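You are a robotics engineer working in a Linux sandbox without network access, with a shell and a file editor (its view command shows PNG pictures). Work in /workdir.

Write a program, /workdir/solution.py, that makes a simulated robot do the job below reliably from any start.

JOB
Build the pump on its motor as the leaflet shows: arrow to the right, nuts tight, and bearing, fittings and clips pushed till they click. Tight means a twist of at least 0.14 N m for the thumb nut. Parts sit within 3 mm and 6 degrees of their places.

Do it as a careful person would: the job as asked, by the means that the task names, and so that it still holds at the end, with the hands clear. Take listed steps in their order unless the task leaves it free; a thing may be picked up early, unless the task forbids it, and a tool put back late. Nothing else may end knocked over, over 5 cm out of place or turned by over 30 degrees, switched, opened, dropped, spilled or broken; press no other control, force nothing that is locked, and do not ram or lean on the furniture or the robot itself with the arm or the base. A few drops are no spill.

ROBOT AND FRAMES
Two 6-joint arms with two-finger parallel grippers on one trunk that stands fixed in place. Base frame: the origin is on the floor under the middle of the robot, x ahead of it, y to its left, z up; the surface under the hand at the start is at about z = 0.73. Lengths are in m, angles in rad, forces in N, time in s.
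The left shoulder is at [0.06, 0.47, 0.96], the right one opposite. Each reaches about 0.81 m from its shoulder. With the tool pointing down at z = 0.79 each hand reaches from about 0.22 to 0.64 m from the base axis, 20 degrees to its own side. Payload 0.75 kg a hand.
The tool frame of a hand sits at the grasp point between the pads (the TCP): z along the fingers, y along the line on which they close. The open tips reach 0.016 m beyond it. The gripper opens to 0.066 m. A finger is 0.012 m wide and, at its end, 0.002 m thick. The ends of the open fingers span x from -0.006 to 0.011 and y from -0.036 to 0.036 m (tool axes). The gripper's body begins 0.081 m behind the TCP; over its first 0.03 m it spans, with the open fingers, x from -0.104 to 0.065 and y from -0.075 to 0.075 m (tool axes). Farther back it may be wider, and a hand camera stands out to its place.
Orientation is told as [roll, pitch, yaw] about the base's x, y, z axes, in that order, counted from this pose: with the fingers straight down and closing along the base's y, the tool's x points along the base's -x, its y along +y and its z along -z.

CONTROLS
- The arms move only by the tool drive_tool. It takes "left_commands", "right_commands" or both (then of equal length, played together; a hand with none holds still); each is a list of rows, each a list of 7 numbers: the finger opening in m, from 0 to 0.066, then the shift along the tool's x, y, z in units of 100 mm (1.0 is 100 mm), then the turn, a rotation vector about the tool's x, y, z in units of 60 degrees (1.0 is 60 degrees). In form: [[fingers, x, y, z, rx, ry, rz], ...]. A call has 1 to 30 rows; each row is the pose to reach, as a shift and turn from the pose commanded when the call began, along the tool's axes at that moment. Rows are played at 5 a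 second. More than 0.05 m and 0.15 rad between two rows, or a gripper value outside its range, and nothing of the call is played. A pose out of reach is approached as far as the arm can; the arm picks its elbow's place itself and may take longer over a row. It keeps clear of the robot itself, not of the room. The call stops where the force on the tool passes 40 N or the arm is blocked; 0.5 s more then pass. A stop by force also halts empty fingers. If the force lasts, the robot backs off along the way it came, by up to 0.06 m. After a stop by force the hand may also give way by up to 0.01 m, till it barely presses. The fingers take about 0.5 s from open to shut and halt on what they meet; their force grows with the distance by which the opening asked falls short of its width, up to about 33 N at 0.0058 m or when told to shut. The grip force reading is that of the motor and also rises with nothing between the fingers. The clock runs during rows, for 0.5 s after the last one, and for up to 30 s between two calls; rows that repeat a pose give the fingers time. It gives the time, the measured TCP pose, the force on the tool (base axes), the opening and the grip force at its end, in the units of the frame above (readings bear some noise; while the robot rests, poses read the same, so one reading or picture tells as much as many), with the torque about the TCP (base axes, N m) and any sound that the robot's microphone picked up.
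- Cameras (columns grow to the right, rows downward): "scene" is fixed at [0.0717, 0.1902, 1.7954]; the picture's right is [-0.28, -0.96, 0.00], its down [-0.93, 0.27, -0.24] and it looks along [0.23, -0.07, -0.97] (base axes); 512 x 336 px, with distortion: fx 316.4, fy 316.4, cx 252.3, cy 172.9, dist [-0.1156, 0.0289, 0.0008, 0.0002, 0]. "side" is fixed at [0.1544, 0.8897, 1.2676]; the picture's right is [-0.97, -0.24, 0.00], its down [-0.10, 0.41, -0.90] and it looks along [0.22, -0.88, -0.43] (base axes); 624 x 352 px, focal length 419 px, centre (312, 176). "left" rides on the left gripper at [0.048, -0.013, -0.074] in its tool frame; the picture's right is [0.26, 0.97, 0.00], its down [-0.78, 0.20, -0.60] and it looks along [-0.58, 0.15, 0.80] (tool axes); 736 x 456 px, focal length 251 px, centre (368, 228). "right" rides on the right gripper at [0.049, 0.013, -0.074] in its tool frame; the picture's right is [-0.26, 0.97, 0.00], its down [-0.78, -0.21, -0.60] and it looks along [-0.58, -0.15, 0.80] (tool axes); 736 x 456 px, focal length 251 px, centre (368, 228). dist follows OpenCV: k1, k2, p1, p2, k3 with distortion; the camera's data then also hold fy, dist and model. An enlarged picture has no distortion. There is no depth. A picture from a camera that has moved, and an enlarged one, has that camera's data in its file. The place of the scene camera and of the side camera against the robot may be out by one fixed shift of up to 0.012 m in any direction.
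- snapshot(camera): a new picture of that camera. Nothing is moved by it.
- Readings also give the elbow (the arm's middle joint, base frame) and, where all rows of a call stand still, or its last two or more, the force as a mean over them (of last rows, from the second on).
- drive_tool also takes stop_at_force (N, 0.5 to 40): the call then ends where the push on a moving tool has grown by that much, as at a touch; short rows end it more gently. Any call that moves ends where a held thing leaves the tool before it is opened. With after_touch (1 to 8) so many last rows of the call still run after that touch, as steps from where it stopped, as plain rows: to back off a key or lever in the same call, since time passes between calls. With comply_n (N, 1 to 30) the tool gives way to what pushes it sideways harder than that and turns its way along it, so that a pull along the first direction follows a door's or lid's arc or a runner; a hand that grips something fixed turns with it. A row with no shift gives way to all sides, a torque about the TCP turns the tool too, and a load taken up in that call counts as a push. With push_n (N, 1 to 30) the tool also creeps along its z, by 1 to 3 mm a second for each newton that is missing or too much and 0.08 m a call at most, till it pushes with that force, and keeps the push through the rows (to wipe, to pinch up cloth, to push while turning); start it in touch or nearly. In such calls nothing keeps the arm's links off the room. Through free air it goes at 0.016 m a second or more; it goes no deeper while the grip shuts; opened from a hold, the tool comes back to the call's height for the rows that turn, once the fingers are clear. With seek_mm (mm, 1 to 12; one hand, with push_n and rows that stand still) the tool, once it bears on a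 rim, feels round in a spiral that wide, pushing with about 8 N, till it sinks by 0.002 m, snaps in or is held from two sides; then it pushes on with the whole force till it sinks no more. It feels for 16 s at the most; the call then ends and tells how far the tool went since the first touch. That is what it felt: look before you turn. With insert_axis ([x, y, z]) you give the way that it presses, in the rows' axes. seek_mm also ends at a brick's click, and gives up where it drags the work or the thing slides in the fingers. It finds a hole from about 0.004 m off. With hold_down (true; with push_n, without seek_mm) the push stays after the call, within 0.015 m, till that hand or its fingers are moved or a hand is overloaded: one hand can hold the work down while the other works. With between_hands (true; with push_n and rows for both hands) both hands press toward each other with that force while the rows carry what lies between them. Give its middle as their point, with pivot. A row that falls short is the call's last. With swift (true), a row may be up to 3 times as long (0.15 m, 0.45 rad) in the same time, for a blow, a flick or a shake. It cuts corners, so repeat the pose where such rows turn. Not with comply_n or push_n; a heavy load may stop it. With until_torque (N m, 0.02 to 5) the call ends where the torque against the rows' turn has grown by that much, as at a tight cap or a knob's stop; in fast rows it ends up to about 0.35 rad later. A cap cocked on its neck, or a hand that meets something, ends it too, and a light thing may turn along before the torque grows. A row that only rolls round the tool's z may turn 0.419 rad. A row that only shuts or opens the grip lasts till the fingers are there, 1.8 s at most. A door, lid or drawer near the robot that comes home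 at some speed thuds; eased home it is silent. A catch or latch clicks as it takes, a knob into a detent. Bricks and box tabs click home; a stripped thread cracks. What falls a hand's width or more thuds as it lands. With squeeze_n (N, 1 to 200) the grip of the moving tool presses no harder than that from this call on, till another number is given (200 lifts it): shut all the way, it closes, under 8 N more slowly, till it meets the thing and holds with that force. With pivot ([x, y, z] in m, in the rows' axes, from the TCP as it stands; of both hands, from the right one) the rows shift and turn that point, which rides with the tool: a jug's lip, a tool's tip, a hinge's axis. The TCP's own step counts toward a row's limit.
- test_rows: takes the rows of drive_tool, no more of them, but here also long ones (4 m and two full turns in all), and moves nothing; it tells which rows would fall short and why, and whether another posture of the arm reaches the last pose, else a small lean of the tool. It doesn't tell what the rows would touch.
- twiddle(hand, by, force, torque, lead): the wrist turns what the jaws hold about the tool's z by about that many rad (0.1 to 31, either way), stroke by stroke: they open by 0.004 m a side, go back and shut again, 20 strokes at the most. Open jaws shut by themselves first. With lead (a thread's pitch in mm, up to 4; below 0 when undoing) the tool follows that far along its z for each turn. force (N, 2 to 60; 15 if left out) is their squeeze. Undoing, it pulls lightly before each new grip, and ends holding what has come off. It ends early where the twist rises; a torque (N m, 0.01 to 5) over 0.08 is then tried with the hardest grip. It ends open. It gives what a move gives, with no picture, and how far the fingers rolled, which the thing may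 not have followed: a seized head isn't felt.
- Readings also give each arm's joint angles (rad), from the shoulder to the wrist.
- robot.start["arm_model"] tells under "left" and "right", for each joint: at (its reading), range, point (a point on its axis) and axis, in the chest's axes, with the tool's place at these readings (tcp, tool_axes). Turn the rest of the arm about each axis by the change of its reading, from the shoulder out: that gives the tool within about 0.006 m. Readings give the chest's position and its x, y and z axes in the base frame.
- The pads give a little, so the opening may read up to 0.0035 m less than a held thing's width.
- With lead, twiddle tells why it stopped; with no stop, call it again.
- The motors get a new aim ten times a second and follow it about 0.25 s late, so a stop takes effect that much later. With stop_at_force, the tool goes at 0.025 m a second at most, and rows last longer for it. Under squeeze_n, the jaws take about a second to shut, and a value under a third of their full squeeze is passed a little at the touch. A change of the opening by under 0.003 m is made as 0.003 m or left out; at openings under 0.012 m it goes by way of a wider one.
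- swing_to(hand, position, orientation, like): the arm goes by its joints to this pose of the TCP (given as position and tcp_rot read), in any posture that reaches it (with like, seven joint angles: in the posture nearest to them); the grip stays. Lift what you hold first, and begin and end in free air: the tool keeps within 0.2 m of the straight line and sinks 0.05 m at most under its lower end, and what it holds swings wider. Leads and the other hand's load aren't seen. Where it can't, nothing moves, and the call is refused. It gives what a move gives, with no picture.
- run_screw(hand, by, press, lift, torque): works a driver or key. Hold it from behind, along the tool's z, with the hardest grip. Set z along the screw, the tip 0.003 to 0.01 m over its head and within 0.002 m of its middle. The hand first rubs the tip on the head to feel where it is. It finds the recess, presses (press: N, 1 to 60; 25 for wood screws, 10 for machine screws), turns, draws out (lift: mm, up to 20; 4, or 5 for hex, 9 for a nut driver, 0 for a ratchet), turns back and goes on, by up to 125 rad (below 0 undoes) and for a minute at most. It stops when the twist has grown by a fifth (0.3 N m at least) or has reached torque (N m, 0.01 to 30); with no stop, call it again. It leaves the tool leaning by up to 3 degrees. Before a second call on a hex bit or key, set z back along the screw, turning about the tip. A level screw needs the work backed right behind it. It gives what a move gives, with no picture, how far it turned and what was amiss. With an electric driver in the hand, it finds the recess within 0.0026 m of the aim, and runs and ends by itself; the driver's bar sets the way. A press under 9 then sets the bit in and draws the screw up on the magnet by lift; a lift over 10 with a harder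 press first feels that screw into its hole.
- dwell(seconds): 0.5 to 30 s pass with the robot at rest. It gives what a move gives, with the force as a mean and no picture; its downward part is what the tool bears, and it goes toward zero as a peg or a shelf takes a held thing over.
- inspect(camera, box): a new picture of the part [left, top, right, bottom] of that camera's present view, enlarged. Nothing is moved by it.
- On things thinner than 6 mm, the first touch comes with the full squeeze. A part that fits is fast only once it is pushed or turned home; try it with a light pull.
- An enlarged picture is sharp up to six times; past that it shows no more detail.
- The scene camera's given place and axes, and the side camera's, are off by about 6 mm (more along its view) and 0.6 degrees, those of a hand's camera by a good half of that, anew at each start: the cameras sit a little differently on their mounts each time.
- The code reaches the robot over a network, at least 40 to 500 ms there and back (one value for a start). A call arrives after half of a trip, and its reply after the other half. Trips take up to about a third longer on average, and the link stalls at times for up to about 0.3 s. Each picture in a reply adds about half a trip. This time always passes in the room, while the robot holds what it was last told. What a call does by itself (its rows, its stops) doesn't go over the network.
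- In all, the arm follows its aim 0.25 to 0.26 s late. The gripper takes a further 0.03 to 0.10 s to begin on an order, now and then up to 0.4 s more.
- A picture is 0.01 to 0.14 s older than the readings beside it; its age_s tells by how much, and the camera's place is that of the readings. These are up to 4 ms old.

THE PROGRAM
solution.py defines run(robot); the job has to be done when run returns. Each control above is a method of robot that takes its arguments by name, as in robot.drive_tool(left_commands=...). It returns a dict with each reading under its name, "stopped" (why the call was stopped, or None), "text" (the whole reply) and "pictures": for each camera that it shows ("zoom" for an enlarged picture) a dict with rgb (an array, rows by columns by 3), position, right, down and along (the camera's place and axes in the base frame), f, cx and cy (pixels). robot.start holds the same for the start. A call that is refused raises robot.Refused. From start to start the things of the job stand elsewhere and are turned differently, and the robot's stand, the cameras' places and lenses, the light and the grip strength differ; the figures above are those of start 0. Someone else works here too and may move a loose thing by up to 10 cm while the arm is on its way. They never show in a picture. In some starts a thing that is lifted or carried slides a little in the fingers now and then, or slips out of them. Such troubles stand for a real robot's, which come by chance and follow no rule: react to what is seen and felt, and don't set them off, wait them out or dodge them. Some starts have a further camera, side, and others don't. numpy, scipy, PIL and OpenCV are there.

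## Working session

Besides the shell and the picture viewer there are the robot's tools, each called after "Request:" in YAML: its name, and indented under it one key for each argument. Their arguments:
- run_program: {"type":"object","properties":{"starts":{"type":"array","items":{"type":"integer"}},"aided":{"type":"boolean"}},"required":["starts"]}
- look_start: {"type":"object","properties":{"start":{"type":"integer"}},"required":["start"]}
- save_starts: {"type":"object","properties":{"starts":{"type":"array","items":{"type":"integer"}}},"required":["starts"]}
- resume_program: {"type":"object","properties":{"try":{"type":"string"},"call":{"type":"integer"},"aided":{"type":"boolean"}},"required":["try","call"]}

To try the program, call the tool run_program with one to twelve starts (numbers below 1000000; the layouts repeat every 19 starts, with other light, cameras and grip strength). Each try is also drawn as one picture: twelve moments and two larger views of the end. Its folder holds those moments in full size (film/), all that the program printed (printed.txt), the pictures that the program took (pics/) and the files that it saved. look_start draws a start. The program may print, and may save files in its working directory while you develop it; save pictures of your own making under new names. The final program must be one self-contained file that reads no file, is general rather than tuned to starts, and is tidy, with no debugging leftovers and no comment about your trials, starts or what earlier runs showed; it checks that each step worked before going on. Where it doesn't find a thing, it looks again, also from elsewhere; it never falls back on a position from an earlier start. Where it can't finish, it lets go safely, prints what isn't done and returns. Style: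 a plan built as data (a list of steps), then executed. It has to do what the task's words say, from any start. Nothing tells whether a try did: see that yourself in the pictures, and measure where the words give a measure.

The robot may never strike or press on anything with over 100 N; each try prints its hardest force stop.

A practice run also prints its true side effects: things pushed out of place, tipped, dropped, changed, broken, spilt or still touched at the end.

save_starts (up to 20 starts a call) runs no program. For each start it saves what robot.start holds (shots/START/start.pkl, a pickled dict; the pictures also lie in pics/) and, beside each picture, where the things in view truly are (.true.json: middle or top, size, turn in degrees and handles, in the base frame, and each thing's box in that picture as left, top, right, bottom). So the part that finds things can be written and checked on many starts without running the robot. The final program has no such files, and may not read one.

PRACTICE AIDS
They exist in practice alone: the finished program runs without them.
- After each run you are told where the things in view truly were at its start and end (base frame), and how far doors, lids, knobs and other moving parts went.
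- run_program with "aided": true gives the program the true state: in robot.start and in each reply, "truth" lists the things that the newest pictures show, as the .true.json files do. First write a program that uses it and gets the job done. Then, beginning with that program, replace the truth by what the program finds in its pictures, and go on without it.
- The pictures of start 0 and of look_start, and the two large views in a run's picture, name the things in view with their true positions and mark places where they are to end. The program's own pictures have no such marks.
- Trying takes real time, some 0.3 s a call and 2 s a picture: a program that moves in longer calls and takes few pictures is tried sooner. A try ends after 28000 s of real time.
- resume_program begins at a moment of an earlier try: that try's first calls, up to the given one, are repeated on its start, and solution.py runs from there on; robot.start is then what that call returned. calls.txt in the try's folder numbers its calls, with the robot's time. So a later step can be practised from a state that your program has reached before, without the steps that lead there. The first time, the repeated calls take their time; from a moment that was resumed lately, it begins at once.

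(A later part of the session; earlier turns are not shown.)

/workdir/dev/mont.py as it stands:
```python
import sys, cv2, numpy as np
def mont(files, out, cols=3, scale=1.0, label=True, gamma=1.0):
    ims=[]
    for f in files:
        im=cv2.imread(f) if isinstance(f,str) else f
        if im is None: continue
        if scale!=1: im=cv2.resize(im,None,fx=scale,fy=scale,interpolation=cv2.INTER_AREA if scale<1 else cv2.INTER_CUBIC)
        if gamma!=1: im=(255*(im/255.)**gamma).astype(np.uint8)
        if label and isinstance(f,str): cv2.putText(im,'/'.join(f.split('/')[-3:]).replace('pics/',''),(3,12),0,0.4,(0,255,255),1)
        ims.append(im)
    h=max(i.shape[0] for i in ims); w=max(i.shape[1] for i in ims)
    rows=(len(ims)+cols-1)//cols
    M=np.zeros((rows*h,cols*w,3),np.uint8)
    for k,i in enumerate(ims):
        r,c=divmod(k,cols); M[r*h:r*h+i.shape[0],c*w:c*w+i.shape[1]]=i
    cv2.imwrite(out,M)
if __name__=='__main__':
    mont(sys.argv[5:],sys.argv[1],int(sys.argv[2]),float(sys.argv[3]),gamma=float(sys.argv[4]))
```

View /workdir/dev/m.png

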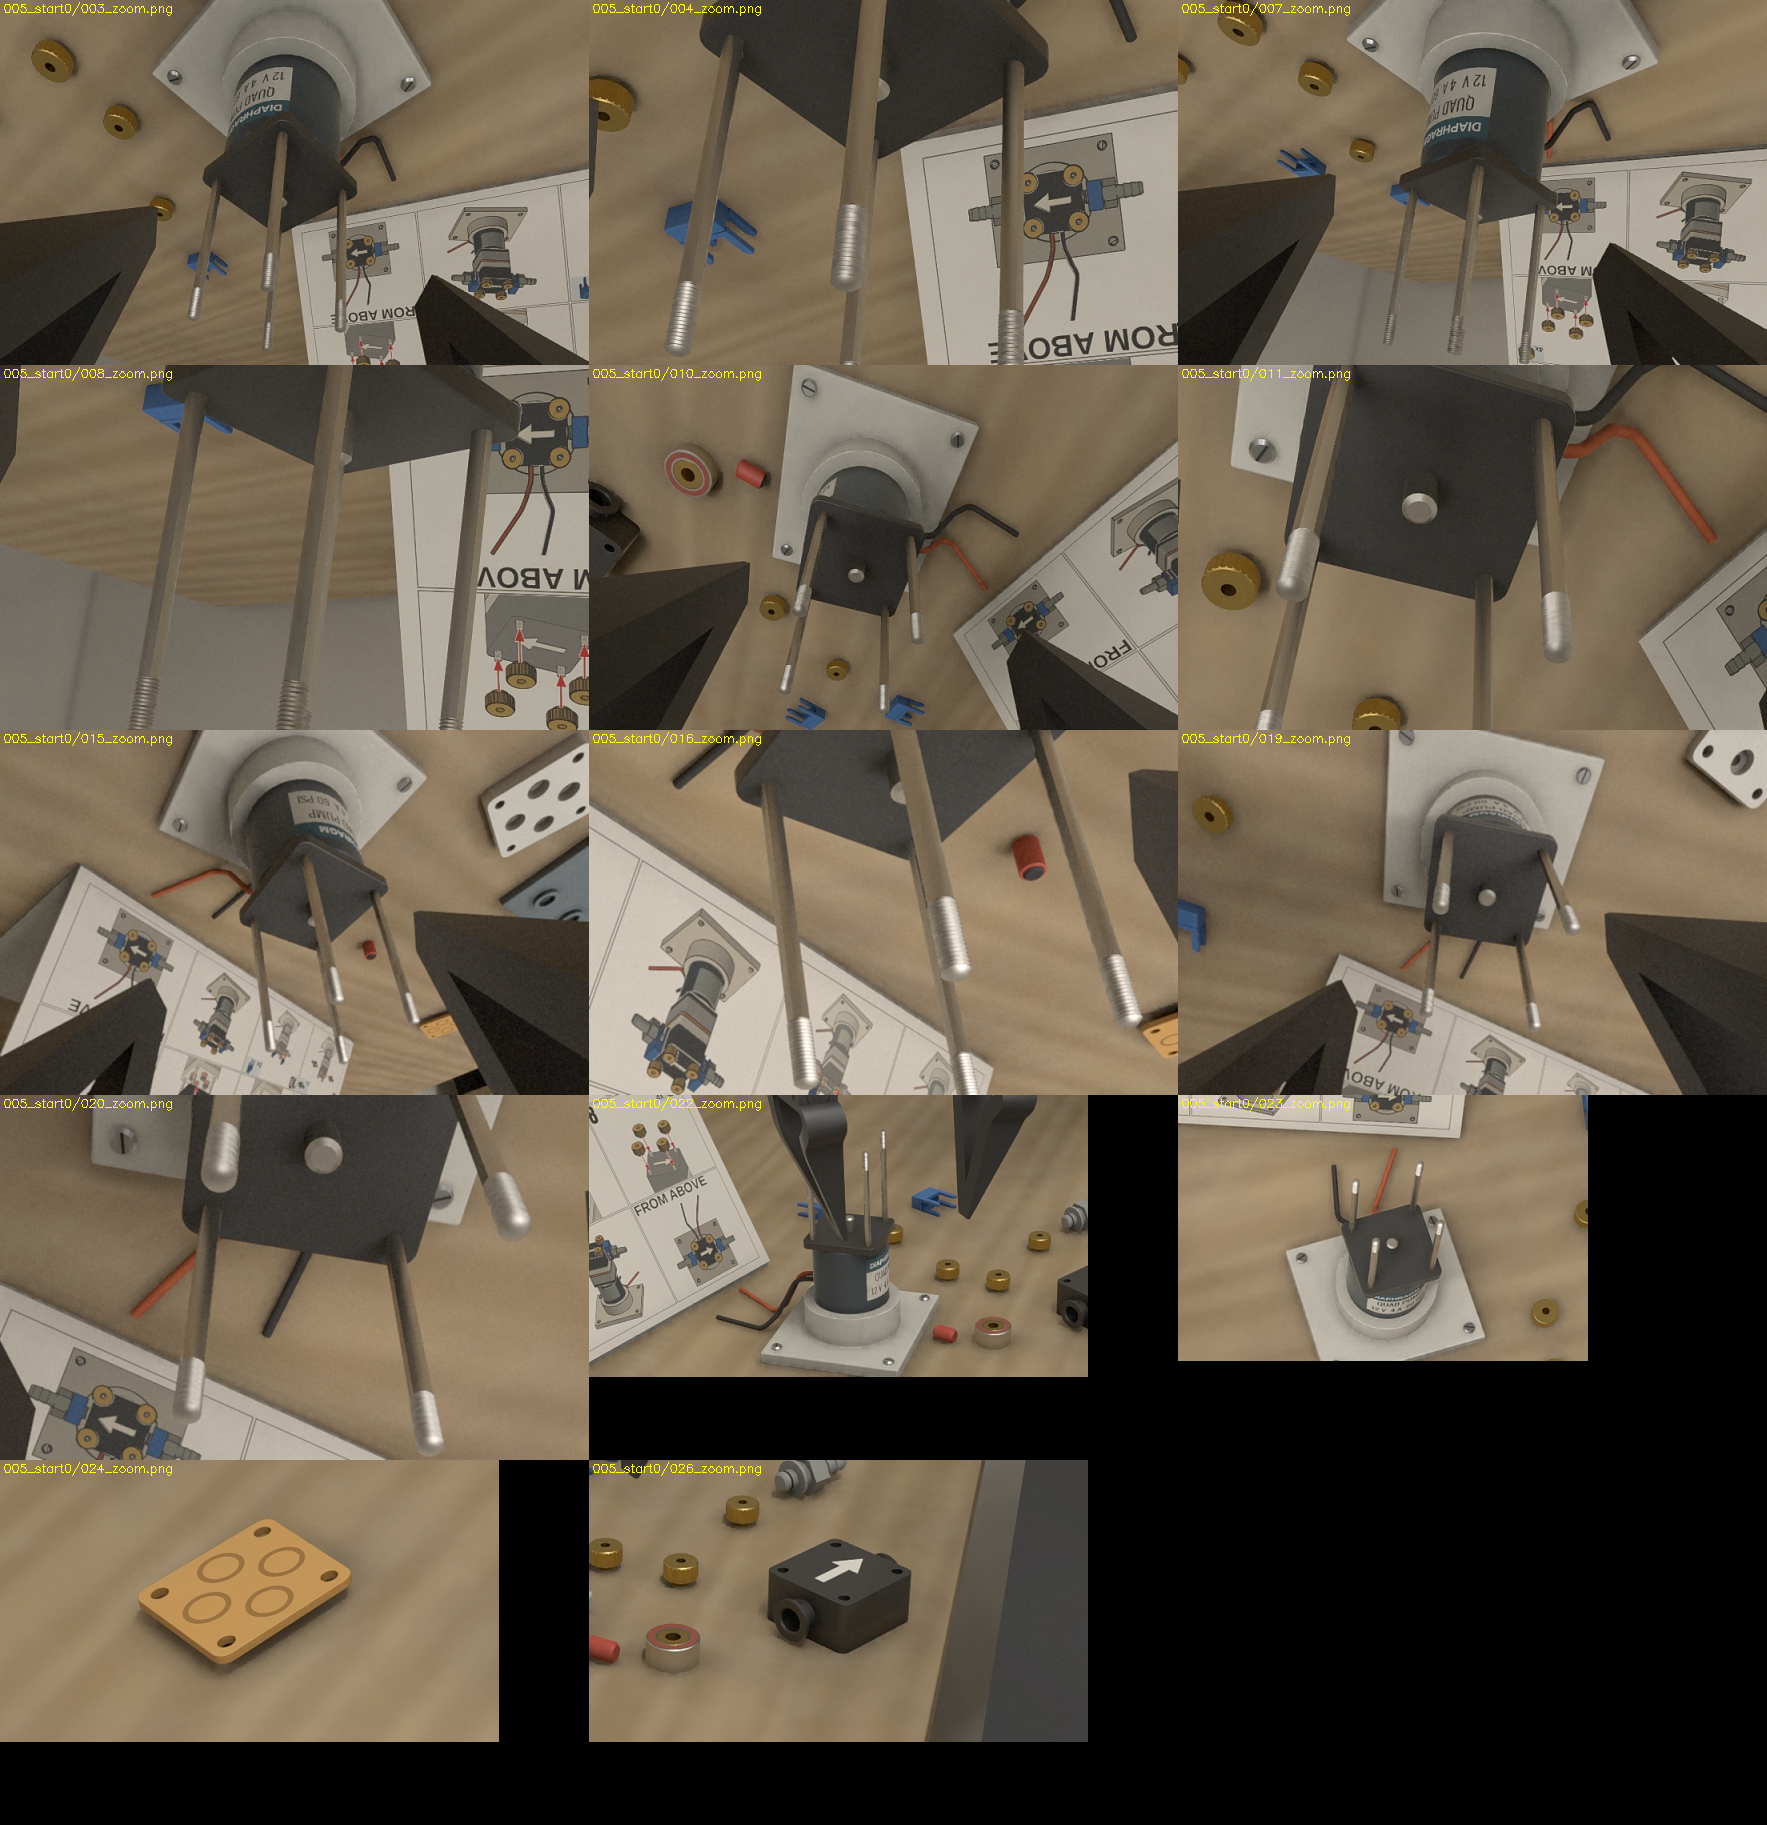

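```bash
mkdir -p /workdir/src; cd /workdir; cat > src/a_head.py <<'E'
"""Builds the quad pump on its motor.

The arms' readings are too rough for the fits of the job, so every grasp and every joint is
steered by sight: edge models of the parts are fitted to the hand cameras' pictures.
"""
import itertools

import cv2
import numpy as np
from scipy.spatial import ConvexHull
from scipy.spatial.transform import Rotation

MM = 0.001
DEG = np.pi / 180
X, Y, Z = np.eye(3)
HANDS = ("left", "right")
E
cat > src/b_geom.py <<'E'
# ---------------------------------------------------------------- frames


def unit(v):
    v = np.asarray(v, float)
    return v / np.maximum(np.linalg.norm(v, axis=-1, keepdims=True), 1e-12)


def norm(v):
    return float(np.linalg.norm(v))


def wrap(angle):
    return (angle + np.pi) % (2 * np.pi) - np.pi


def rot(vector):
    return cv2.Rodrigues(np.asarray(vector, float))[0]


def rotvec(matrix):
    return Rotation.from_matrix(matrix[:3, :3]).as_rotvec()


def frame(rotation=None, origin=(0, 0, 0)):
    pose = np.eye(4)
    if rotation is not None:
        pose[:3, :3] = rotation[:3, :3]
    pose[:3, 3] = origin
    return pose


def shift(x=0.0, y=0.0, z=0.0):
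    return frame(None, (x, y, z))


def turn(vector):
    return frame(rot(vector))


def inv(pose):
    return frame(pose[:3, :3].T, -pose[:3, :3].T @ pose[:3, 3])


def apply(pose, points):
    return np.asarray(points, float) @ pose[:3, :3].T + pose[:3, 3]


def moved(pose, step):
    """The pose shifted by step[:3] and turned about its origin by step[3:], in the outer axes."""
    step = np.concatenate([step, np.zeros(6 - len(step))])
    return frame(rot(step[3:]) @ pose[:3, :3], pose[:3, 3] + step[:3])


def gap(pose, start):
    """The step that moves start to pose."""
    return np.concatenate([pose[:3, 3] - start[:3, 3], rotvec(pose[:3, :3] @ start[:3, :3].T)])


def blend(start, end, share):
    return moved(start, share * gap(end, start))


def align(a, b):
    """The smallest turn that takes direction a to direction b."""
    axis = np.cross(a, b)
    if norm(axis) < 1e-9 and np.dot(a, b) < 0:
        return rot(np.pi * unit(np.cross(a, X if abs(a[0]) < 0.9 * norm(a) else Y)))
    return rot(unit(axis) * np.arctan2(norm(axis), np.dot(a, b)))


def angle_between(a, b):
    return float(np.arctan2(norm(np.cross(a, b)), np.dot(a, b)))


def heading(v):
    return float(np.arctan2(v[1], v[0]))


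def cross_matrix(v):
    return np.array([[0, -v[2], v[1]], [v[2], 0, -v[0]], [-v[1], v[0], 0]])


def spread(shifts, turns, axes=None, lever=None):
    """Covariance of a step, from deviations along the given axes; the turns act through a lever."""
    sigma = np.concatenate([np.broadcast_to(shifts, 3), np.broadcast_to(turns, 3)])
    root = np.diag(sigma)
    if axes is not None:
        root = np.kron(np.eye(2), axes[:3, :3]) @ root
    if lever is not None:
        root[:3] -= cross_matrix(lever) @ root[3:]
    return root @ root.T
E
cat > src/c_shape.py <<'E'
# ---------------------------------------------------------------- edge models


def circle(radius, count, centre=(0, 0), phase=0.0):
    angle = phase + np.arange(count) * 2 * np.pi / count
    return np.column_stack([np.cos(angle), np.sin(angle)]) * radius + centre


def corners(half):
    return [(half, half), (-half, half), (-half, -half), (half, -half)]


class Shape:
    """Sharp edges, round outlines and convex solids of a thing. Built in mm, kept in m."""

    def __init__(self):
        self.points, self.tangents = np.zeros((0, 3)), np.zeros((0, 3))
        self.cones, self.balls, self.solids, self.hulls = [], [], [], []

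    def edge(self, points, tangents):
        self.points = np.vstack([self.points, np.asarray(points) * MM])
        self.tangents = np.vstack([self.tangents, unit(tangents)])
        return self

    def line(self, a, b):
        a, b = np.asarray(a, float), np.asarray(b, float)
        count = max(2, int(norm(b - a) / 0.9 + 0.37))
        share = (np.arange(count)[:, None] + 1) / (count + 1)
        return self.edge(a + share * (b - a), np.tile(b - a, (count, 1)))

    def loop(self, polygon, z):
        for a, b in zip(polygon, [*polygon[1:], polygon[0]]):
            self.line((*a, z), (*b, z))
        return self

    def ring(self, radius, z, centre=(0, 0), keep=None):
        rim = circle(1.0, max(16, 4 * int(radius * 1.8 + 0.37)), phase=0.05)
        rim = rim if keep is None else rim[keep(rim)]
        return self.edge(np.column_stack([rim * radius + centre, np.full(len(rim), z)]),
                         np.column_stack([-rim[:, 1], rim[:, 0], np.zeros(len(rim))]))

    def solid(self, points):
        points = np.asarray(points, float) * MM
        planes = ConvexHull(points).equations
        self.solids.append(planes[np.unique(planes.round(5), axis=0, return_index=True)[1]])
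        self.hulls.append(points)
        return self

    def block(self, polygon, low, high):
        return self.solid([(*p, z) for p in polygon for z in (low, high)])

    def prism(self, polygon, low, high):
        for p in polygon:
            self.line((*p, low), (*p, high))
        return self.loop(polygon, low).loop(polygon, high).block(polygon, low, high)

    def flank(self, r0, z0, r1, z1, centre=(0, 0)):
        self.cones.append((shift(*np.multiply((*centre, z0), MM)), r0 * MM, r1 * MM, (z1 - z0) * MM))
        return self

    def drum(self, r0, z0, r1, z1, centre=(0, 0), rims=(True, True)):
        ends = ((r0, z0), (r1, z1))
        for (r, z), drawn in zip(ends, rims):
            if drawn:
                self.ring(r, z, centre)
        sides = 12 if r0 < 3 else 24
        self.solid([(*p, z) for r, z in ends for p in circle(r, sides, centre)])
        return self.flank(r0, z0, r1, z1, centre)

    def ball(self, radius, centre):
        self.balls.append((np.multiply(centre, MM), radius * MM))
        return self

    def slab(self, half, radius, low, high, rims=(True, True)):
        """A square plate with round corners."""
        inner = half - radius
        for z in itertools.compress((low, high), rims):
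            for s in (-half, half):
                self.line((-inner, s, z), (inner, s, z)).line((s, -inner, z), (s, inner, z))
            for c in corners(inner):
                self.ring(radius, z, c, lambda rim: np.all(rim * c > 0, axis=1))
        for c in corners(inner):
            self.flank(radius, low, radius, high, c)
        return self.block([p for c in corners(inner) for p in circle(radius, 12, c)], low, high)

    def add(self, other, pose=np.eye(4), edges=True):
        if edges:
            self.points = np.vstack([self.points, apply(pose, other.points)])
            self.tangents = np.vstack([self.tangents, other.tangents @ pose[:3, :3].T])
            self.cones += [(pose @ cone[0], *cone[1:]) for cone in other.cones]
            self.balls += [(apply(pose, centre), radius) for centre, radius in other.balls]
        self.solids += [planes @ inv(pose) for planes in other.solids]
        self.hulls += [apply(pose, hull) for hull in other.hulls]
        return self

    def outline(self, eye):
        """Points and tangents of the edges and of the round outlines as they lie for this eye."""
        points, tangents = [self.points], [self.tangents]
        for pose, r0, r1, length in self.cones:
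            local = apply(inv(pose), eye)
            cosine = (r0 - (r0 - r1) / length * local[2]) / max(norm(local[:2]), 1e-9)
            count = max(1, int(length / 0.9 / MM + 0.37))
            share = (np.arange(count)[:, None] + 0.5) / count
            for side in (-1, 1):
                angle = heading(local) + side * np.arccos(np.clip(cosine, -1, 1))
                out = np.array([np.cos(angle), np.sin(angle), 0]) * (abs(cosine) < 0.95)
                along = (r1 - r0) * out + length * Z
                points.append(apply(pose, r0 * out + share * along))
                tangents.append(np.tile(pose[:3, :3] @ unit(along), (count, 1)))
        for centre, radius in self.balls:
            axes, rim = align(Z, eye - centre)[:, :2], circle(1.0, 20)
            points.append(centre + radius * rim @ axes.T)
            tangents.append(rim[:, ::-1] * (-1, 1) @ axes.T)
        return np.vstack(points), np.vstack(tangents)

    def hides(self, points, eye, grown):
        """Which of the points lie behind or in a solid that is grown by so much."""
        hidden = np.zeros(len(points), bool)
        rays = eye - points
        for planes, hull in zip(self.solids, self.hulls):
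            centre = hull.mean(axis=0)
            size = np.linalg.norm(hull - centre, axis=1).max() + 2 * abs(grown)
            near = np.flatnonzero(~hidden & (np.linalg.norm(np.cross(centre - points, unit(rays)), axis=1) < size))
            rate = rays[near] @ planes[:, :3].T + 1e-12
            meet = (grown - planes[:, 3] - points[near] @ planes[:, :3].T) / rate
            enter = np.where(rate < 0, meet, 0).max(axis=1, initial=0)
            leave = np.where(rate > 0, meet, 1).min(axis=1, initial=1)
            hidden[near] = enter < leave
        return hidden

    def clearance(self, points):
        """About how far each point is from the solids."""
        return np.min([(points @ p[:, :3].T + p[:, 3]).max(axis=1) for p in self.solids], axis=0)
E
cat > src/d_view.py <<'E'
# ---------------------------------------------------------------- pictures and model fitting

BINS = 12


class View:
    """A picture without distortion, and its camera's pose in some frame."""

    def __init__(self, picture, pose=None):
        self.rgb = np.asarray(picture["rgb"])
        self.f, self.centre = picture["f"], np.array([picture["cx"], picture["cy"]]) - 0.5
        self.size = np.array(self.rgb.shape[1::-1])
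        axes = np.array([picture["right"], picture["down"], picture["along"]]).T
        self.pose = frame(Rotation.from_matrix(axes).as_matrix(), picture["position"]) if pose is None else pose
        self.cache = {}

    def placed(self, pose):
        view = object.__new__(View)
        view.__dict__.update(self.__dict__, pose=pose)
        return view

    def project(self, points):
        local = apply(inv(self.pose), points)
        depth = np.maximum(local[..., 2:], 1e-4)
        return self.centre + self.f * local[..., :2] / depth, depth[..., 0]

    def rays(self, pixels):
        flat = (np.asarray(pixels, float) - self.centre) / self.f
        return np.concatenate([flat, np.ones_like(flat[..., :1])], axis=-1) @ self.pose[:3, :3].T

    def on_plane(self, pixels, z):
        rays = self.rays(pixels)
        return self.pose[:3, 3] + rays * (z - self.pose[2, 3]) / np.minimum(rays[..., 2:], -1e-6)

    def holds(self, pixels, border=3):
        return np.all((pixels > border) & (pixels < self.size - 1 - border), axis=-1)

    def smooth(self):
        if "smooth" not in self.cache:
            self.cache["smooth"] = cv2.GaussianBlur(self.rgb.astype(np.float32), (0, 0), 1.0)
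        return self.cache["smooth"]

    def colours(self, points):
        return sample(self.smooth(), self.project(points)[0][None])[0]

    def slopes(self):
        """The picture's slopes along columns and rows, in units of its grain."""
        if "slopes" not in self.cache:
            mix = np.array([[1, 1, 1], [1.5, -1.5, 0], [0.75, 0.75, -1.5]], np.float32)
            image = np.sqrt(self.smooth() + 12) @ mix.T
            pair = [cv2.Sobel(image, cv2.CV_32F, *order, ksize=3) for order in ((1, 0), (0, 1))]
            grain = np.quantile(np.sqrt((pair[0] ** 2 + pair[1] ** 2).sum(axis=2))[::3, ::3], 0.4)
            self.cache["slopes"] = [slope / max(float(grain), 0.4) for slope in pair]
        return self.cache["slopes"]

    def responses(self, cell):
        """For each direction a coarse map of how clearly an edge runs across it nearby."""
        if cell not in self.cache:
            gx, gy = self.slopes()
            xx, yy, xy = (cv2.blur((a * b).sum(axis=2), (3, 3)) for a, b in ((gx, gx), (gy, gy), (gx, gy)))
            strength = np.sqrt(np.hypot(xx - yy, 2 * xy))
            clear = (strength ** 2 / (strength ** 2 + 16)).astype(np.float32)
            direction = 0.5 * np.arctan2(2 * xy, xx - yy)
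            maps = []
            for k in range(BINS):
                facing = np.clip((np.cos(2 * (direction - k * np.pi / BINS)) - 0.7) / 0.25, 0, 1)
                near = cv2.dilate((clear * facing).astype(np.float32), np.ones((cell | 1, cell | 1)))
                near = cv2.GaussianBlur(near, (0, 0), 0.45 * cell)
                maps.append(near[cell // 2::cell, cell // 2::cell])
            maps = np.array(maps)
            self.cache[cell] = maps - 0.5 * cv2.blur(maps.mean(axis=0), (5, 5))
        return self.cache[cell]


def sample(image, pixels):
    return cv2.remap(image, pixels.astype(np.float32), None, cv2.INTER_LINEAR, borderMode=cv2.BORDER_REPLICATE)


class Trace:
    """The model's edge points that a view should show, and the picture's edges beside them."""

    def __init__(self, shape, pose, view, blockers=None, spacing=5, border=4):
        eye = view.pose[:3, 3]
        own_eye = apply(inv(pose), eye)
        points, tangents = shape.outline(own_eye)
        pixels, depth = view.project(apply(pose, points))
        along = view.project(apply(pose, points + 1e-4 * tangents))[0] - pixels
        length = np.linalg.norm(along, axis=1) * depth / view.f / 1e-4
        index = np.flatnonzero(view.holds(pixels, border) & (depth > 0.01) & (length > 0.15))
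        index = index[~shape.hides(points[index], own_eye, -0.06 * MM)]
        if blockers is not None:
            index = index[~blockers.hides(apply(pose, points[index]), eye, 0.8 * MM)]
        cells = np.floor(pixels[index] / spacing) @ (1, 4096)
        index = index[np.sort(np.unique(cells, return_index=True)[1])]
        self.view, self.index, self.points = view, index, points[index]
        self.pixels, self.normals = pixels[index], unit(along[index])[:, ::-1] * (1, -1)
        self.offsets = self.strengths = np.zeros((0, 1))

    def search(self, reach):
        if not len(self.points):
            return self
        steps = np.arange(-reach - 1, reach + 2)
        nx, ny = self.normals.T[:, :, None, None]
        line = self.pixels[:, None] + steps[:, None] * self.normals[:, None]
        beside = self.normals[:, None, ::-1] * (1, -1)
        gx, gy = (sum(sample(g, line + k * beside) for k in (-2, 0, 2)) / 3 for g in self.view.slopes())
        across = np.linalg.norm(gx * nx + gy * ny, axis=2)
        askew = np.linalg.norm(gx * ny - gy * nx, axis=2)
        before, here, after = across[:, :-2], across[:, 1:-1], across[:, 2:]
        peak = (here >= before) & (here > after) & (here > 1.7) & (askew[:, 1:-1] < 0.5 * here + 0.4)
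        strength = np.where(peak & self.view.holds(line[:, 1:-1], 1), here, 0)
        fine = steps[1:-1] + 0.5 * (before - after) / np.minimum(before - 2 * here + after, -1e-6)
        best = np.argsort(-strength, axis=1)[:, :4]
        self.strengths = np.take_along_axis(strength, best, axis=1)
        self.offsets = np.take_along_axis(fine, best, axis=1)
        return self

    def misses(self, pose, scale):
        """For each point the distance in pixels to its likeliest edge, and that edge's weight."""
        pixels = self.view.project(apply(pose, self.points))[0]
        miss = self.offsets - ((pixels - self.pixels) * self.normals).sum(axis=1, keepdims=True)
        clear = self.strengths ** 2 / (self.strengths ** 2 + 9)
        rank = self.strengths / (self.strengths.max(axis=1, keepdims=True) + 1e-9)
        weight = clear * rank ** 0.3 * np.exp(-0.5 * np.minimum(miss / scale, 30) ** 2)
        best = np.arange(len(miss)), weight.argmax(axis=1)
        return miss[best], weight[best]

    def jacobian(self, pose):
        view, points = self.view, apply(pose, self.points)
        local = apply(inv(view.pose), points)
        slope = np.column_stack([self.normals, -(self.normals * local[:, :2]).sum(axis=1) / local[:, 2]])
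        slope = view.f / local[:, 2:] * slope @ view.pose[:3, :3].T
        return np.hstack([slope, np.cross(points - pose[:3, 3], slope)])


class Fit:
    """A model's pose, drawn onto the pictures' edges from a guess and held by a prior."""

    def __init__(self, shape, views, guess, prior, cov, blockers=None, reaches=(10, 5, 3)):
        self.pose, hold = guess, np.linalg.inv(cov)
        for reach in reaches:
            self.traces = [Trace(shape, self.pose, v, blockers).search(reach) for v in views]
            traces = [t for t in self.traces if len(t.points)]
            for scale in np.geomspace(0.6 * reach, max(0.25 * reach, 1.0), 5):
                info, pull = hold.copy(), hold @ gap(prior, self.pose)
                for trace in traces:
                    miss, weight = trace.misses(self.pose, scale)
                    rows = trace.jacobian(self.pose)
                    weighted = rows.T * weight / (2.0 * scale) ** 2
                    info += weighted @ rows
                    pull += weighted @ miss
                self.pose = moved(self.pose, np.linalg.solve(info, pull))
        weights = np.concatenate([t.misses(self.pose, 1.5)[1] for t in traces] + [np.zeros(0)])
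        off = gap(self.pose, prior)
        self.cov, self.count = np.linalg.inv(info), len(weights)
        self.support = float(weights.sum() / (len(weights) + 8))
        self.surprise = float(np.sqrt(off @ hold @ off))
        self.merit = self.support - 0.004 * self.surprise ** 2


def slides(shape, pose, view, reach, blockers=None, cell=4, count=3):
    """The best places for the model when it slides across the picture, as (score, pose)."""
    trace = Trace(shape, pose, view, blockers, spacing=2 * cell, border=-reach // 2)
    if len(trace.points) < 6:
        return []
    span = int(reach / cell) + 1
    pad = 2 * span + 2
    maps = np.pad(view.responses(cell), ((0, 0), (pad, pad), (pad, pad)), constant_values=0.1)
    bins = np.round(np.arctan2(*trace.normals.T[::-1]) * BINS / np.pi).astype(int) % BINS
    cells = np.round((trace.pixels - cell // 2) / cell).astype(int) + pad - span
    score = sum(maps[k, v:v + 2 * span + 1, u:u + 2 * span + 1] for k, (u, v) in zip(bins, cells))
    score = (score / (len(bins) + 4)).astype(np.float32)
    peaks = np.argwhere(score >= cv2.dilate(score, np.ones((5, 5))))
    middle, depth = view.project(apply(pose, trace.points.mean(axis=0)))
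    found = []
    for v, u in sorted(peaks, key=lambda p: -score[tuple(p)])[:count]:
        slide = view.rays(middle + (np.array([u, v]) - span) * cell) - view.rays(middle)
        found.append((float(score[v, u]), moved(pose, slide * depth)))
    return found


def locate(shape, views, guesses, cov, reach, blockers=None, tries=4):
    """The best fit of the model within about `reach` metres of one of the guesses."""
    view, starts = views[0], []
    for guess in guesses:
        pixels = int(min(reach * view.f / view.project(guess[:3, 3])[1], 300)) + 4
        starts += [(*found, guess) for found in slides(shape, guess, view, pixels, blockers)]
    starts.sort(key=lambda start: -start[0])
    starts = [s for s in starts[:tries] if s[0] > 0.7 * starts[0][0]] or [(0, guesses[0], guesses[0])]
    fits = [Fit(shape, views, pose, guess, cov, blockers, (16, 10, 5, 3)) for _, pose, guess in starts]
    return max(fits, key=lambda fit: fit.merit)
E
cat > dev/env.py <<'E'
import glob,sys,pickle,os,json,time
for _f in sorted(glob.glob('/workdir/src/*.py')):
    exec(compile(open(_f).read(),_f,'exec'),globals())
np.set_printoptions(precision=3,suppress=True,linewidth=170)
sys.path.insert(0,'/workdir/dev')
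from mont import mont
def draw(view,items,gamma=0.7,blockers=None):
    im=(255*(view.rgb[:,:,::-1]/255.)**gamma).astype(np.uint8).copy()
    for shape,pose in items:
        t=Trace(shape,pose,view,blockers).search(3)
        if not len(t.points): continue
        m,w=t.misses(pose,1.5)
        for p,ww in zip(t.pixels,w):
            cv2.circle(im,(int(p[0]*16),int(p[1]*16)),20,(0,255,0) if ww>0.3 else (255,0,255),-1,cv2.LINE_AA,4)
    return im
def loadlog(n):
    d=glob.glob(f'/workdir/runs/{n:03d}_*')[0]
    return pickle.load(open(d+'/log.pkl','rb'))
def zooms(log): return [r['pictures']['zoom'] for n,k,r in log if n=='inspect']
def fitparams(build,params,free,views,poses,cov,iters=4,reach=(12,8,5,3,3),blockers=None,sig=2.0):
    """joint fit of shape parameters and one pose per view"""
    params=dict(params); p0=dict(params); pri=list(poses); poses=list(poses); hold=np.linalg.inv(cov)
    for R in reach:
        sh=build(**params); alts=[build(**{**params,k:params[k]+1e-3}) for k in free]
        n=len(free); N=n+6*len(views)
        data=[]
        for v,P in zip(views,poses):
            t=Trace(sh,P,v,blockers,spacing=3).search(R); eye=apply(inv(P),v.pose[:3,3])
            base=sh.outline(eye)[0]
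            D=np.array([(a.outline(eye)[0][t.index]-t.points)/1e-3 if len(a.outline(eye)[0])==len(base) else 0*t.points for a in alts]).reshape(n,len(t.index),3)
            data.append((t,t.points.copy(),D))
        dp=np.zeros(n)
        for scale in np.geomspace(.6*R,max(.25*R,.8),6):
            H=np.zeros((N,N)); g=np.zeros(N); H[:n,:n]+=np.eye(n)/sig**2; g[:n]+=np.array([p0[k]-params[k] for k in free]-dp)/sig**2
            for i,(t,pts,D) in enumerate(data):
                t.points=pts+np.tensordot(dp,D,1); P=poses[i]
                m,w=t.misses(P,scale); J=t.jacobian(P); Jp=np.einsum('ij,kij->ik',J[:,:3]@P[:3,:3],D)
                A=np.zeros((len(m),N)); A[:,:n]=Jp; A[:,n+6*i:n+6*i+6]=J
                H+=(A.T*w)@A/scale**2; g+=(A.T*w)@m/scale**2
                s=slice(n+6*i,n+6*i+6); H[s,s]+=hold; g[s]+=hold@gap(pri[i],P)
            d=np.linalg.solve(H,g); dp+=d[:n]
            poses=[moved(P,d[n+6*i:n+6*i+6]) for i,P in enumerate(poses)]
        for k,x in zip(free,dp): params[k]+=x
    sd=np.sqrt(np.diag(np.linalg.inv(H))[:n])
    print(', '.join(f'{k}={params[k]:.2f}({s:.2f})' for k,s in zip(free,sd)))
    return params,poses
E
cat > dev/t1.py <<'E'
from env import *
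L=loadlog(4); Zs=[View(z) for z in zooms(L)]
def plate(h=12,hole=3.25,pitch=22,rad=5,bore=0,ring=0,ring2=0,off=13,half=29,low=0):
    s=Shape().slab(half,rad,low,h)
    for c in corners(pitch): s.ring(hole,h,c)
    if bore: s.ring(bore,h)
    for c in circle(off,4):
        if ring: s.ring(ring,h,c)
        if ring2: s.ring(ring2,h,c)
    return s
ims=[]
cov=spread(0.015,5*DEG)
for name,v,xy,yaw,p,free in [('diaph',Zs[0],(.614,.382),68,dict(h=11,low=7,hole=3.25,pitch=22,rad=5,ring=8,ring2=6.5,off=13.5),'hole pitch rad ring ring2 off low'),
   ('plate',Zs[3],(.376,.145),-18,dict(h=12,low=0,hole=3.25,pitch=22,rad=5,ring=6.5,off=14),'hole pitch rad ring off low'),
   ('housing',Zs[5],(.259,.318),-129,dict(h=22,low=0,hole=3.25,pitch=22,rad=5,bore=16.5),'hole pitch rad bore')]:
    g=frame(rot(Z*yaw*DEG),(*xy,.73))
    t=time.time(); f=locate(plate(**p),[v],[g],cov,0.03); print(name,time.time()-t,f.support,f.count,gap(f.pose,g)*([1000]*3+[57.3]*3))
    p,ps=fitparams(plate,p,free.split(),[v],[f.pose],cov); print(gap(ps[0],g)*([1000]*3+[57.3]*3))
    ims.append(draw(v,[(plate(**p),ps[0])]))
mont(ims,'/workdir/dev/m.png',3,0.8)
E
cd dev; python3 t1.py
```

```text
diaph 0.11542916297912598 0.5591798603761534 693 [ 2.992 -2.553  4.245 -2.717 -0.721  2.986]
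hole=3.20(0.02), pitch=22.02(0.02), rad=5.24(0.09), ring=7.59(0.02), ring2=7.60(0.05), off=14.86(0.02), low=10.82(0.16)
[ 2.774 -2.591  4.58  -3.003 -0.41   2.967]
plate 0.08560299873352051 0.7034017519221468 525 [-0.081 -3.112  5.788 -2.218  0.732  3.54 ]
hole=3.07(0.02), pitch=21.96(0.02), rad=5.22(0.08), ring=6.38(0.01), off=15.98(0.02), low=0.16(0.20)
[-0.133 -3.119  5.9   -2.299  0.828  3.532]
housing 0.07503557205200195 0.5649244257016416 440 [ 2.544 -4.116  2.605 -5.902 -2.549  4.005]
hole=3.07(0.02), pitch=22.16(0.03), rad=5.30(0.10), bore=17.26(0.03)
[ 2.834 -3.851  2.053 -5.269 -3.557  3.995]
```

View /workdir/dev/m.png

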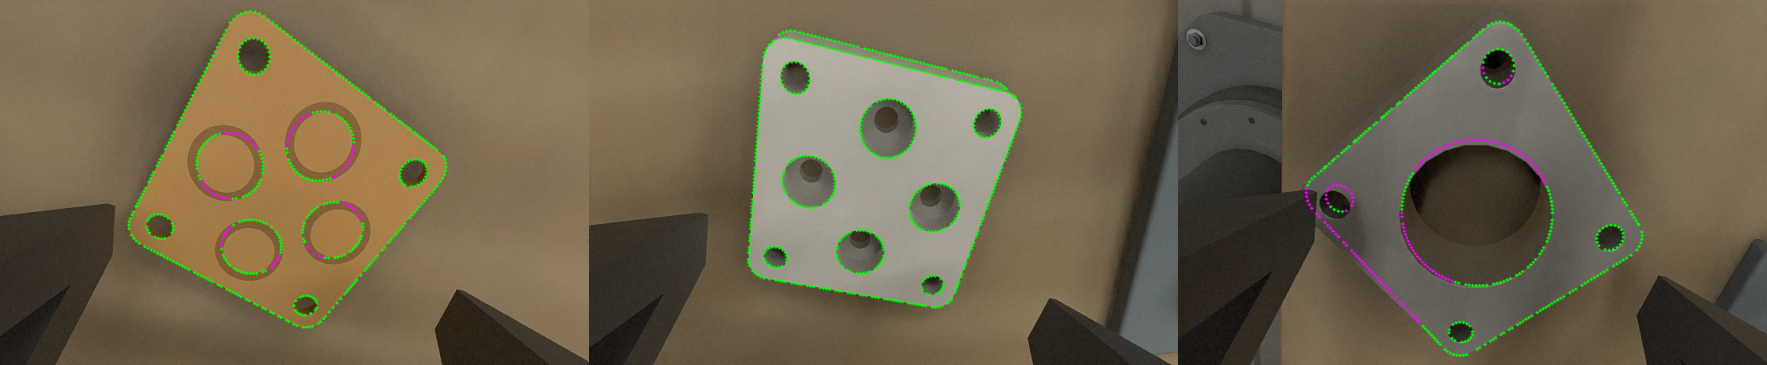

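```bash
cd /workdir/dev; cat > t2.py <<'E'
from env import *
from t1 import plate, Zs
print('----')
ims=[]
cov=spread(0.015,4*DEG)
K=np.array([1000]*3+[57.3]*3)
def run(name,build,vs,gs,p,free,cov=cov,reach=(16,12,8,5,3,3)):
    ps=[locate(build(**p),[v],[g],cov,0.02).pose for v,g in zip(vs,gs)]
    print(name); p,ps=fitparams(build,p,free.split(),vs,ps,cov,reach=reach)
    for v,P,g in zip(vs,ps,gs): print('   ',gap(P,g)*K); ims.append(draw(v,[(build(**p),P)]))
def F(x,y,yaw,z=.73): return frame(rot(Z*yaw*DEG),(x,y,z))
run('diaph',plate,[Zs[0]],[F(.614,.382,68)],dict(h=11,low=7,hole=3.1,pitch=22,rad=5,ring=8.6,ring2=6.8,off=14),'hole ring ring2 off')
run('housing',plate,[Zs[5]],[F(.259,.318,-129)],dict(h=22,low=0,hole=3.1,pitch=22,rad=5,bore=17.2),'hole bore')
def cart(r=6,h=17,ch=.6,r2=4.6,h2=18):
    return Shape().drum(r-ch,0,r,ch,rims=(True,False)).drum(r,ch,r,h-ch,rims=(True,True)).drum(r,h-ch,r-ch,h,rims=(False,False)).drum(r2,h,r2,h2-.4,rims=(True,False)).ring(r2,h2-.4)
run('cart',cart,[Zs[4]],[F(.295,.192,0)],dict(r=6,h=17,ch=.6,r2=4.6,h2=18),'h r2')
def nut(r=10,h=11,low=3,hole=2.6): return Shape().drum(r,low,r,14).ring(hole,14)
run('nut',nut,[Zs[7]],[F(.344,-.186,0)],dict(r=10,low=4,hole=2.7),'low hole')
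def bearing(r=14.5,a=13.2,b=10.2,c=8.8,d=4.2,low=0,h=14): return Shape().drum(r,low,r,h).ring(a,h).ring(b,h).ring(c,h).ring(d,h)
run('bearing',bearing,[Zs[9]],[F(.349,-.015,0)],dict(r=14.5,a=13.2,b=10.2,c=8.8,d=4.2,low=0),'a b c d low')
def cover(tip=19,tail=19,neck=4,w=3,W=9,hole=3.1,pr=8.5,pz=15,fr=11.5,f0=37,f1=39.5):
    s=Shape().slab(29,5,0,30)
    for c in corners(22): s.ring(hole,30,c)
    s.loop([(tip,0),(neck,W),(neck,w),(-tail,w),(-tail,-w),(neck,-w),(neck,-W)],30)
    port=Shape().drum(pr,29,pr,f0,rims=(True,False)).drum(fr,f0,fr,f1)
    for sg in(1,-1): s.add(port,frame(rot(Y*sg*90*DEG),(0,0,pz*MM)))
    return s
for yaw in (-123,):
  run('cover',cover,[Zs[8]],[F(.27,-.081,yaw+90+0*180)],dict(tip=19,tail=19,neck=4,w=3,W=9,hole=3.1,pr=8.5,pz=15,fr=11.5,f0=37,f1=39.5),'tip tail neck w W hole pr pz fr f0 f1')
def clip(t=6.5,w=14,head=22,leg=9,top=18,z=34):
    s=Shape()
    s.loop([(w,0),(w,z),(-w,z),(-w,0),(-leg-2,0),(-leg,2.5),(-leg,top),(leg,top),(leg,2.5),(leg+2,0)],2*t).line((-w,head,2*t),(w,head,2*t))
    s.block([(w,top),(w,z),(-w,z),(-w,top)],0,2*t).line((-w,z,0),(w,z,0))
    return s
mont(ims,'/workdir/dev/m.png',3,0.8)
E
sed -i 's/^ims=\[\]$/ims=[]/; s/^for name,v,xy/for name,v,xy/' t1.py; python3 t2.py | sed -n '/----/,$p'
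```

```text
----
diaph
hole=3.20(0.02), ring=7.61(0.02), ring2=7.57(0.08), off=14.89(0.02)
    [ 2.938 -2.564  4.328 -2.826 -0.668  2.967]
housing
hole=3.14(0.02), bore=17.24(0.03)
    [ 2.738 -3.971  2.127 -5.553 -3.277  3.992]
cart
h=17.45(0.07), r2=4.62(0.01)
    [ 0.474 -3.463  4.82  -3.705  0.119 -0.003]
nut
low=5.30(0.15), hole=2.84(0.02)
    [-0.432  1.994 -1.501  0.553  1.443 -0.011]
bearing
a=13.55(0.01), b=10.45(0.01), c=9.16(0.01), d=4.29(0.01), low=-2.19(0.21)
    [-0.916  1.623 -2.93   1.176  0.304 -0.05 ]
cover
tip=18.68(1.91), tail=19.00(2.00), neck=3.19(0.07), w=3.72(0.06), W=9.66(0.51), hole=3.17(0.02), pr=9.48(0.35), pz=14.46(0.62), fr=12.42(0.34), f0=36.44(0.24), f1=37.66(0.23)
    [-1.186  1.733 -0.114  0.926  0.436  3.255]
```

View /workdir/dev/m.png

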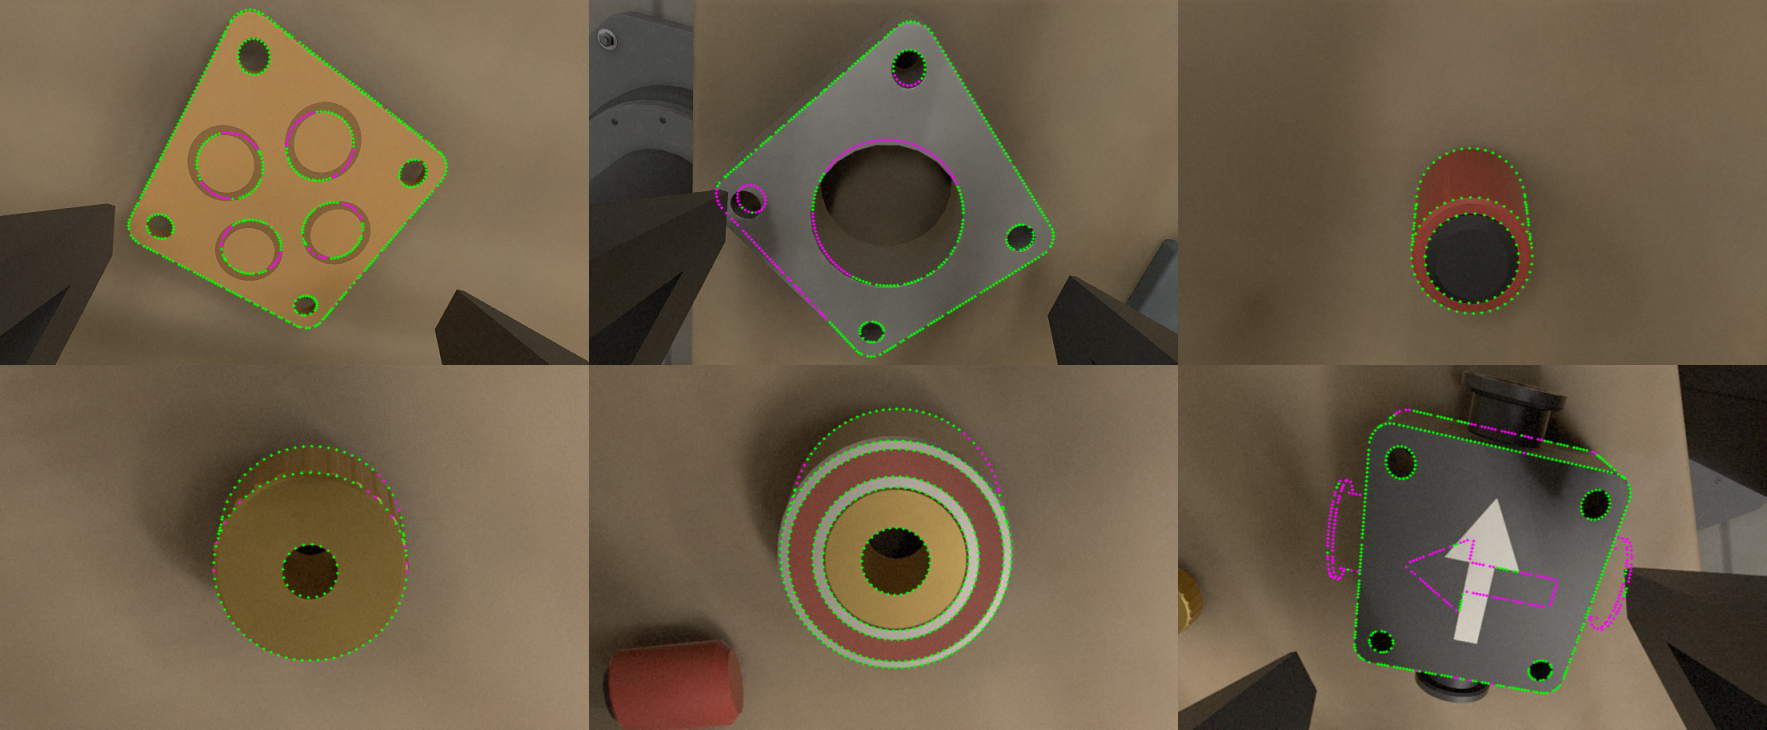

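```bash
cd /workdir/dev; cat > t3.py <<'E'
from env import *
L=loadlog(5); Zs=[View(z) for z in zooms(L)]
K=np.array([1000]*3+[57.3]*3)
def motor(B=55,bh=8,cr=34,ch=28,mr=27,f0=72,f1=78,fh=29,sr=4,sh=91,st=2.5,top=158,scr=45,sd=4.2,thr=14):
    s=Shape().prism(corners(B),0,bh).drum(cr,bh,cr,ch).drum(mr,ch,mr,f0,rims=(True,False)).slab(fh,5,f0,f1)
    s.drum(sr,f1,sr,sh-.8,rims=(False,True)).ring(sr-.8,sh)
    for c in corners(22):
        s.drum(st,f1,st,top-st,c,rims=(False,False)).ball(st,(*c,top-st))
    for c in corners(scr): s.ring(sd,bh+1,c)
    return s
if __name__=='__main__':
    v=Zs[11]
    p=dict(B=55,bh=8,cr=34,ch=28,mr=27,f0=72,f1=78,sr=4,sh=91,st=2.5,top=158,scr=45,sd=4.2)
    f=locate(motor(**p),[v],[frame(rot(Z*a*DEG),(.46,0,.73)) for a in range(-20,21,4)],spread((.05,.05,.005),(.01,.01,.1)),0.08)
    print(f.pose[:3,3],rotvec(f.pose)/DEG,f.support)
    M=f.pose
    vs=[Zs[i] for i in(0,2,4,6,8,10,11)]
    ps=[]
    for v in vs:
        cov=spread(0.005,3*DEG,lever=M[:3,3]-v.pose[:3,3])
        gs=[moved(M,[0,0,0,*r]) for r in np.vstack([np.zeros(3),np.eye(3)*.05,-np.eye(3)*.05])]
        f=locate(motor(**p),[v],gs,cov,0.04,tries=8); ps.append(f.pose); print(f.support,gap(f.pose,M)*K)
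    p,ps=fitparams(motor,p,list(p),vs,ps,spread(.01,3*DEG),reach=(24,20,16,12,8,5,3,3),sig=5)
    mont([draw(v,[(motor(**p),P)]) for v,P in zip(vs,ps)][:6],'/workdir/dev/m.png',3,0.85)
E
python3 t3.py
```

```text
[ 0.459 -0.006  0.734] [-1.118  0.183 -3.843] 0.3756195630823708
0.4449203561738744 [-1.99   4.117 17.971 -1.111  2.441  6.751]
0.4223573388140377 [ 3.863 15.312 17.729 -0.478  2.296  6.984]
0.43597847069843126 [-1.645  2.36   5.091  0.768  1.449  5.992]
0.4478050727102055 [ 0.831  7.742 11.308  0.473 -0.767  6.672]
0.436522288077034 [-1.888 14.487 11.842  3.262 -0.465  7.679]
0.4311824684706289 [ 2.514 -0.055  1.53   0.014  0.416  3.275]
0.4546639060011215 [-2.922 -1.612  2.385 -2.013  0.854  4.291]
B=61.99(0.03), bh=-0.03(0.10), cr=29.85(0.03), ch=24.99(0.08), mr=29.66(0.03), f0=77.50(0.11), f1=82.55(0.10), sr=4.01(0.04), sh=93.39(0.14), st=2.23(0.01), top=159.55(0.15), scr=45.00(5.00), sd=4.20(5.00)
```

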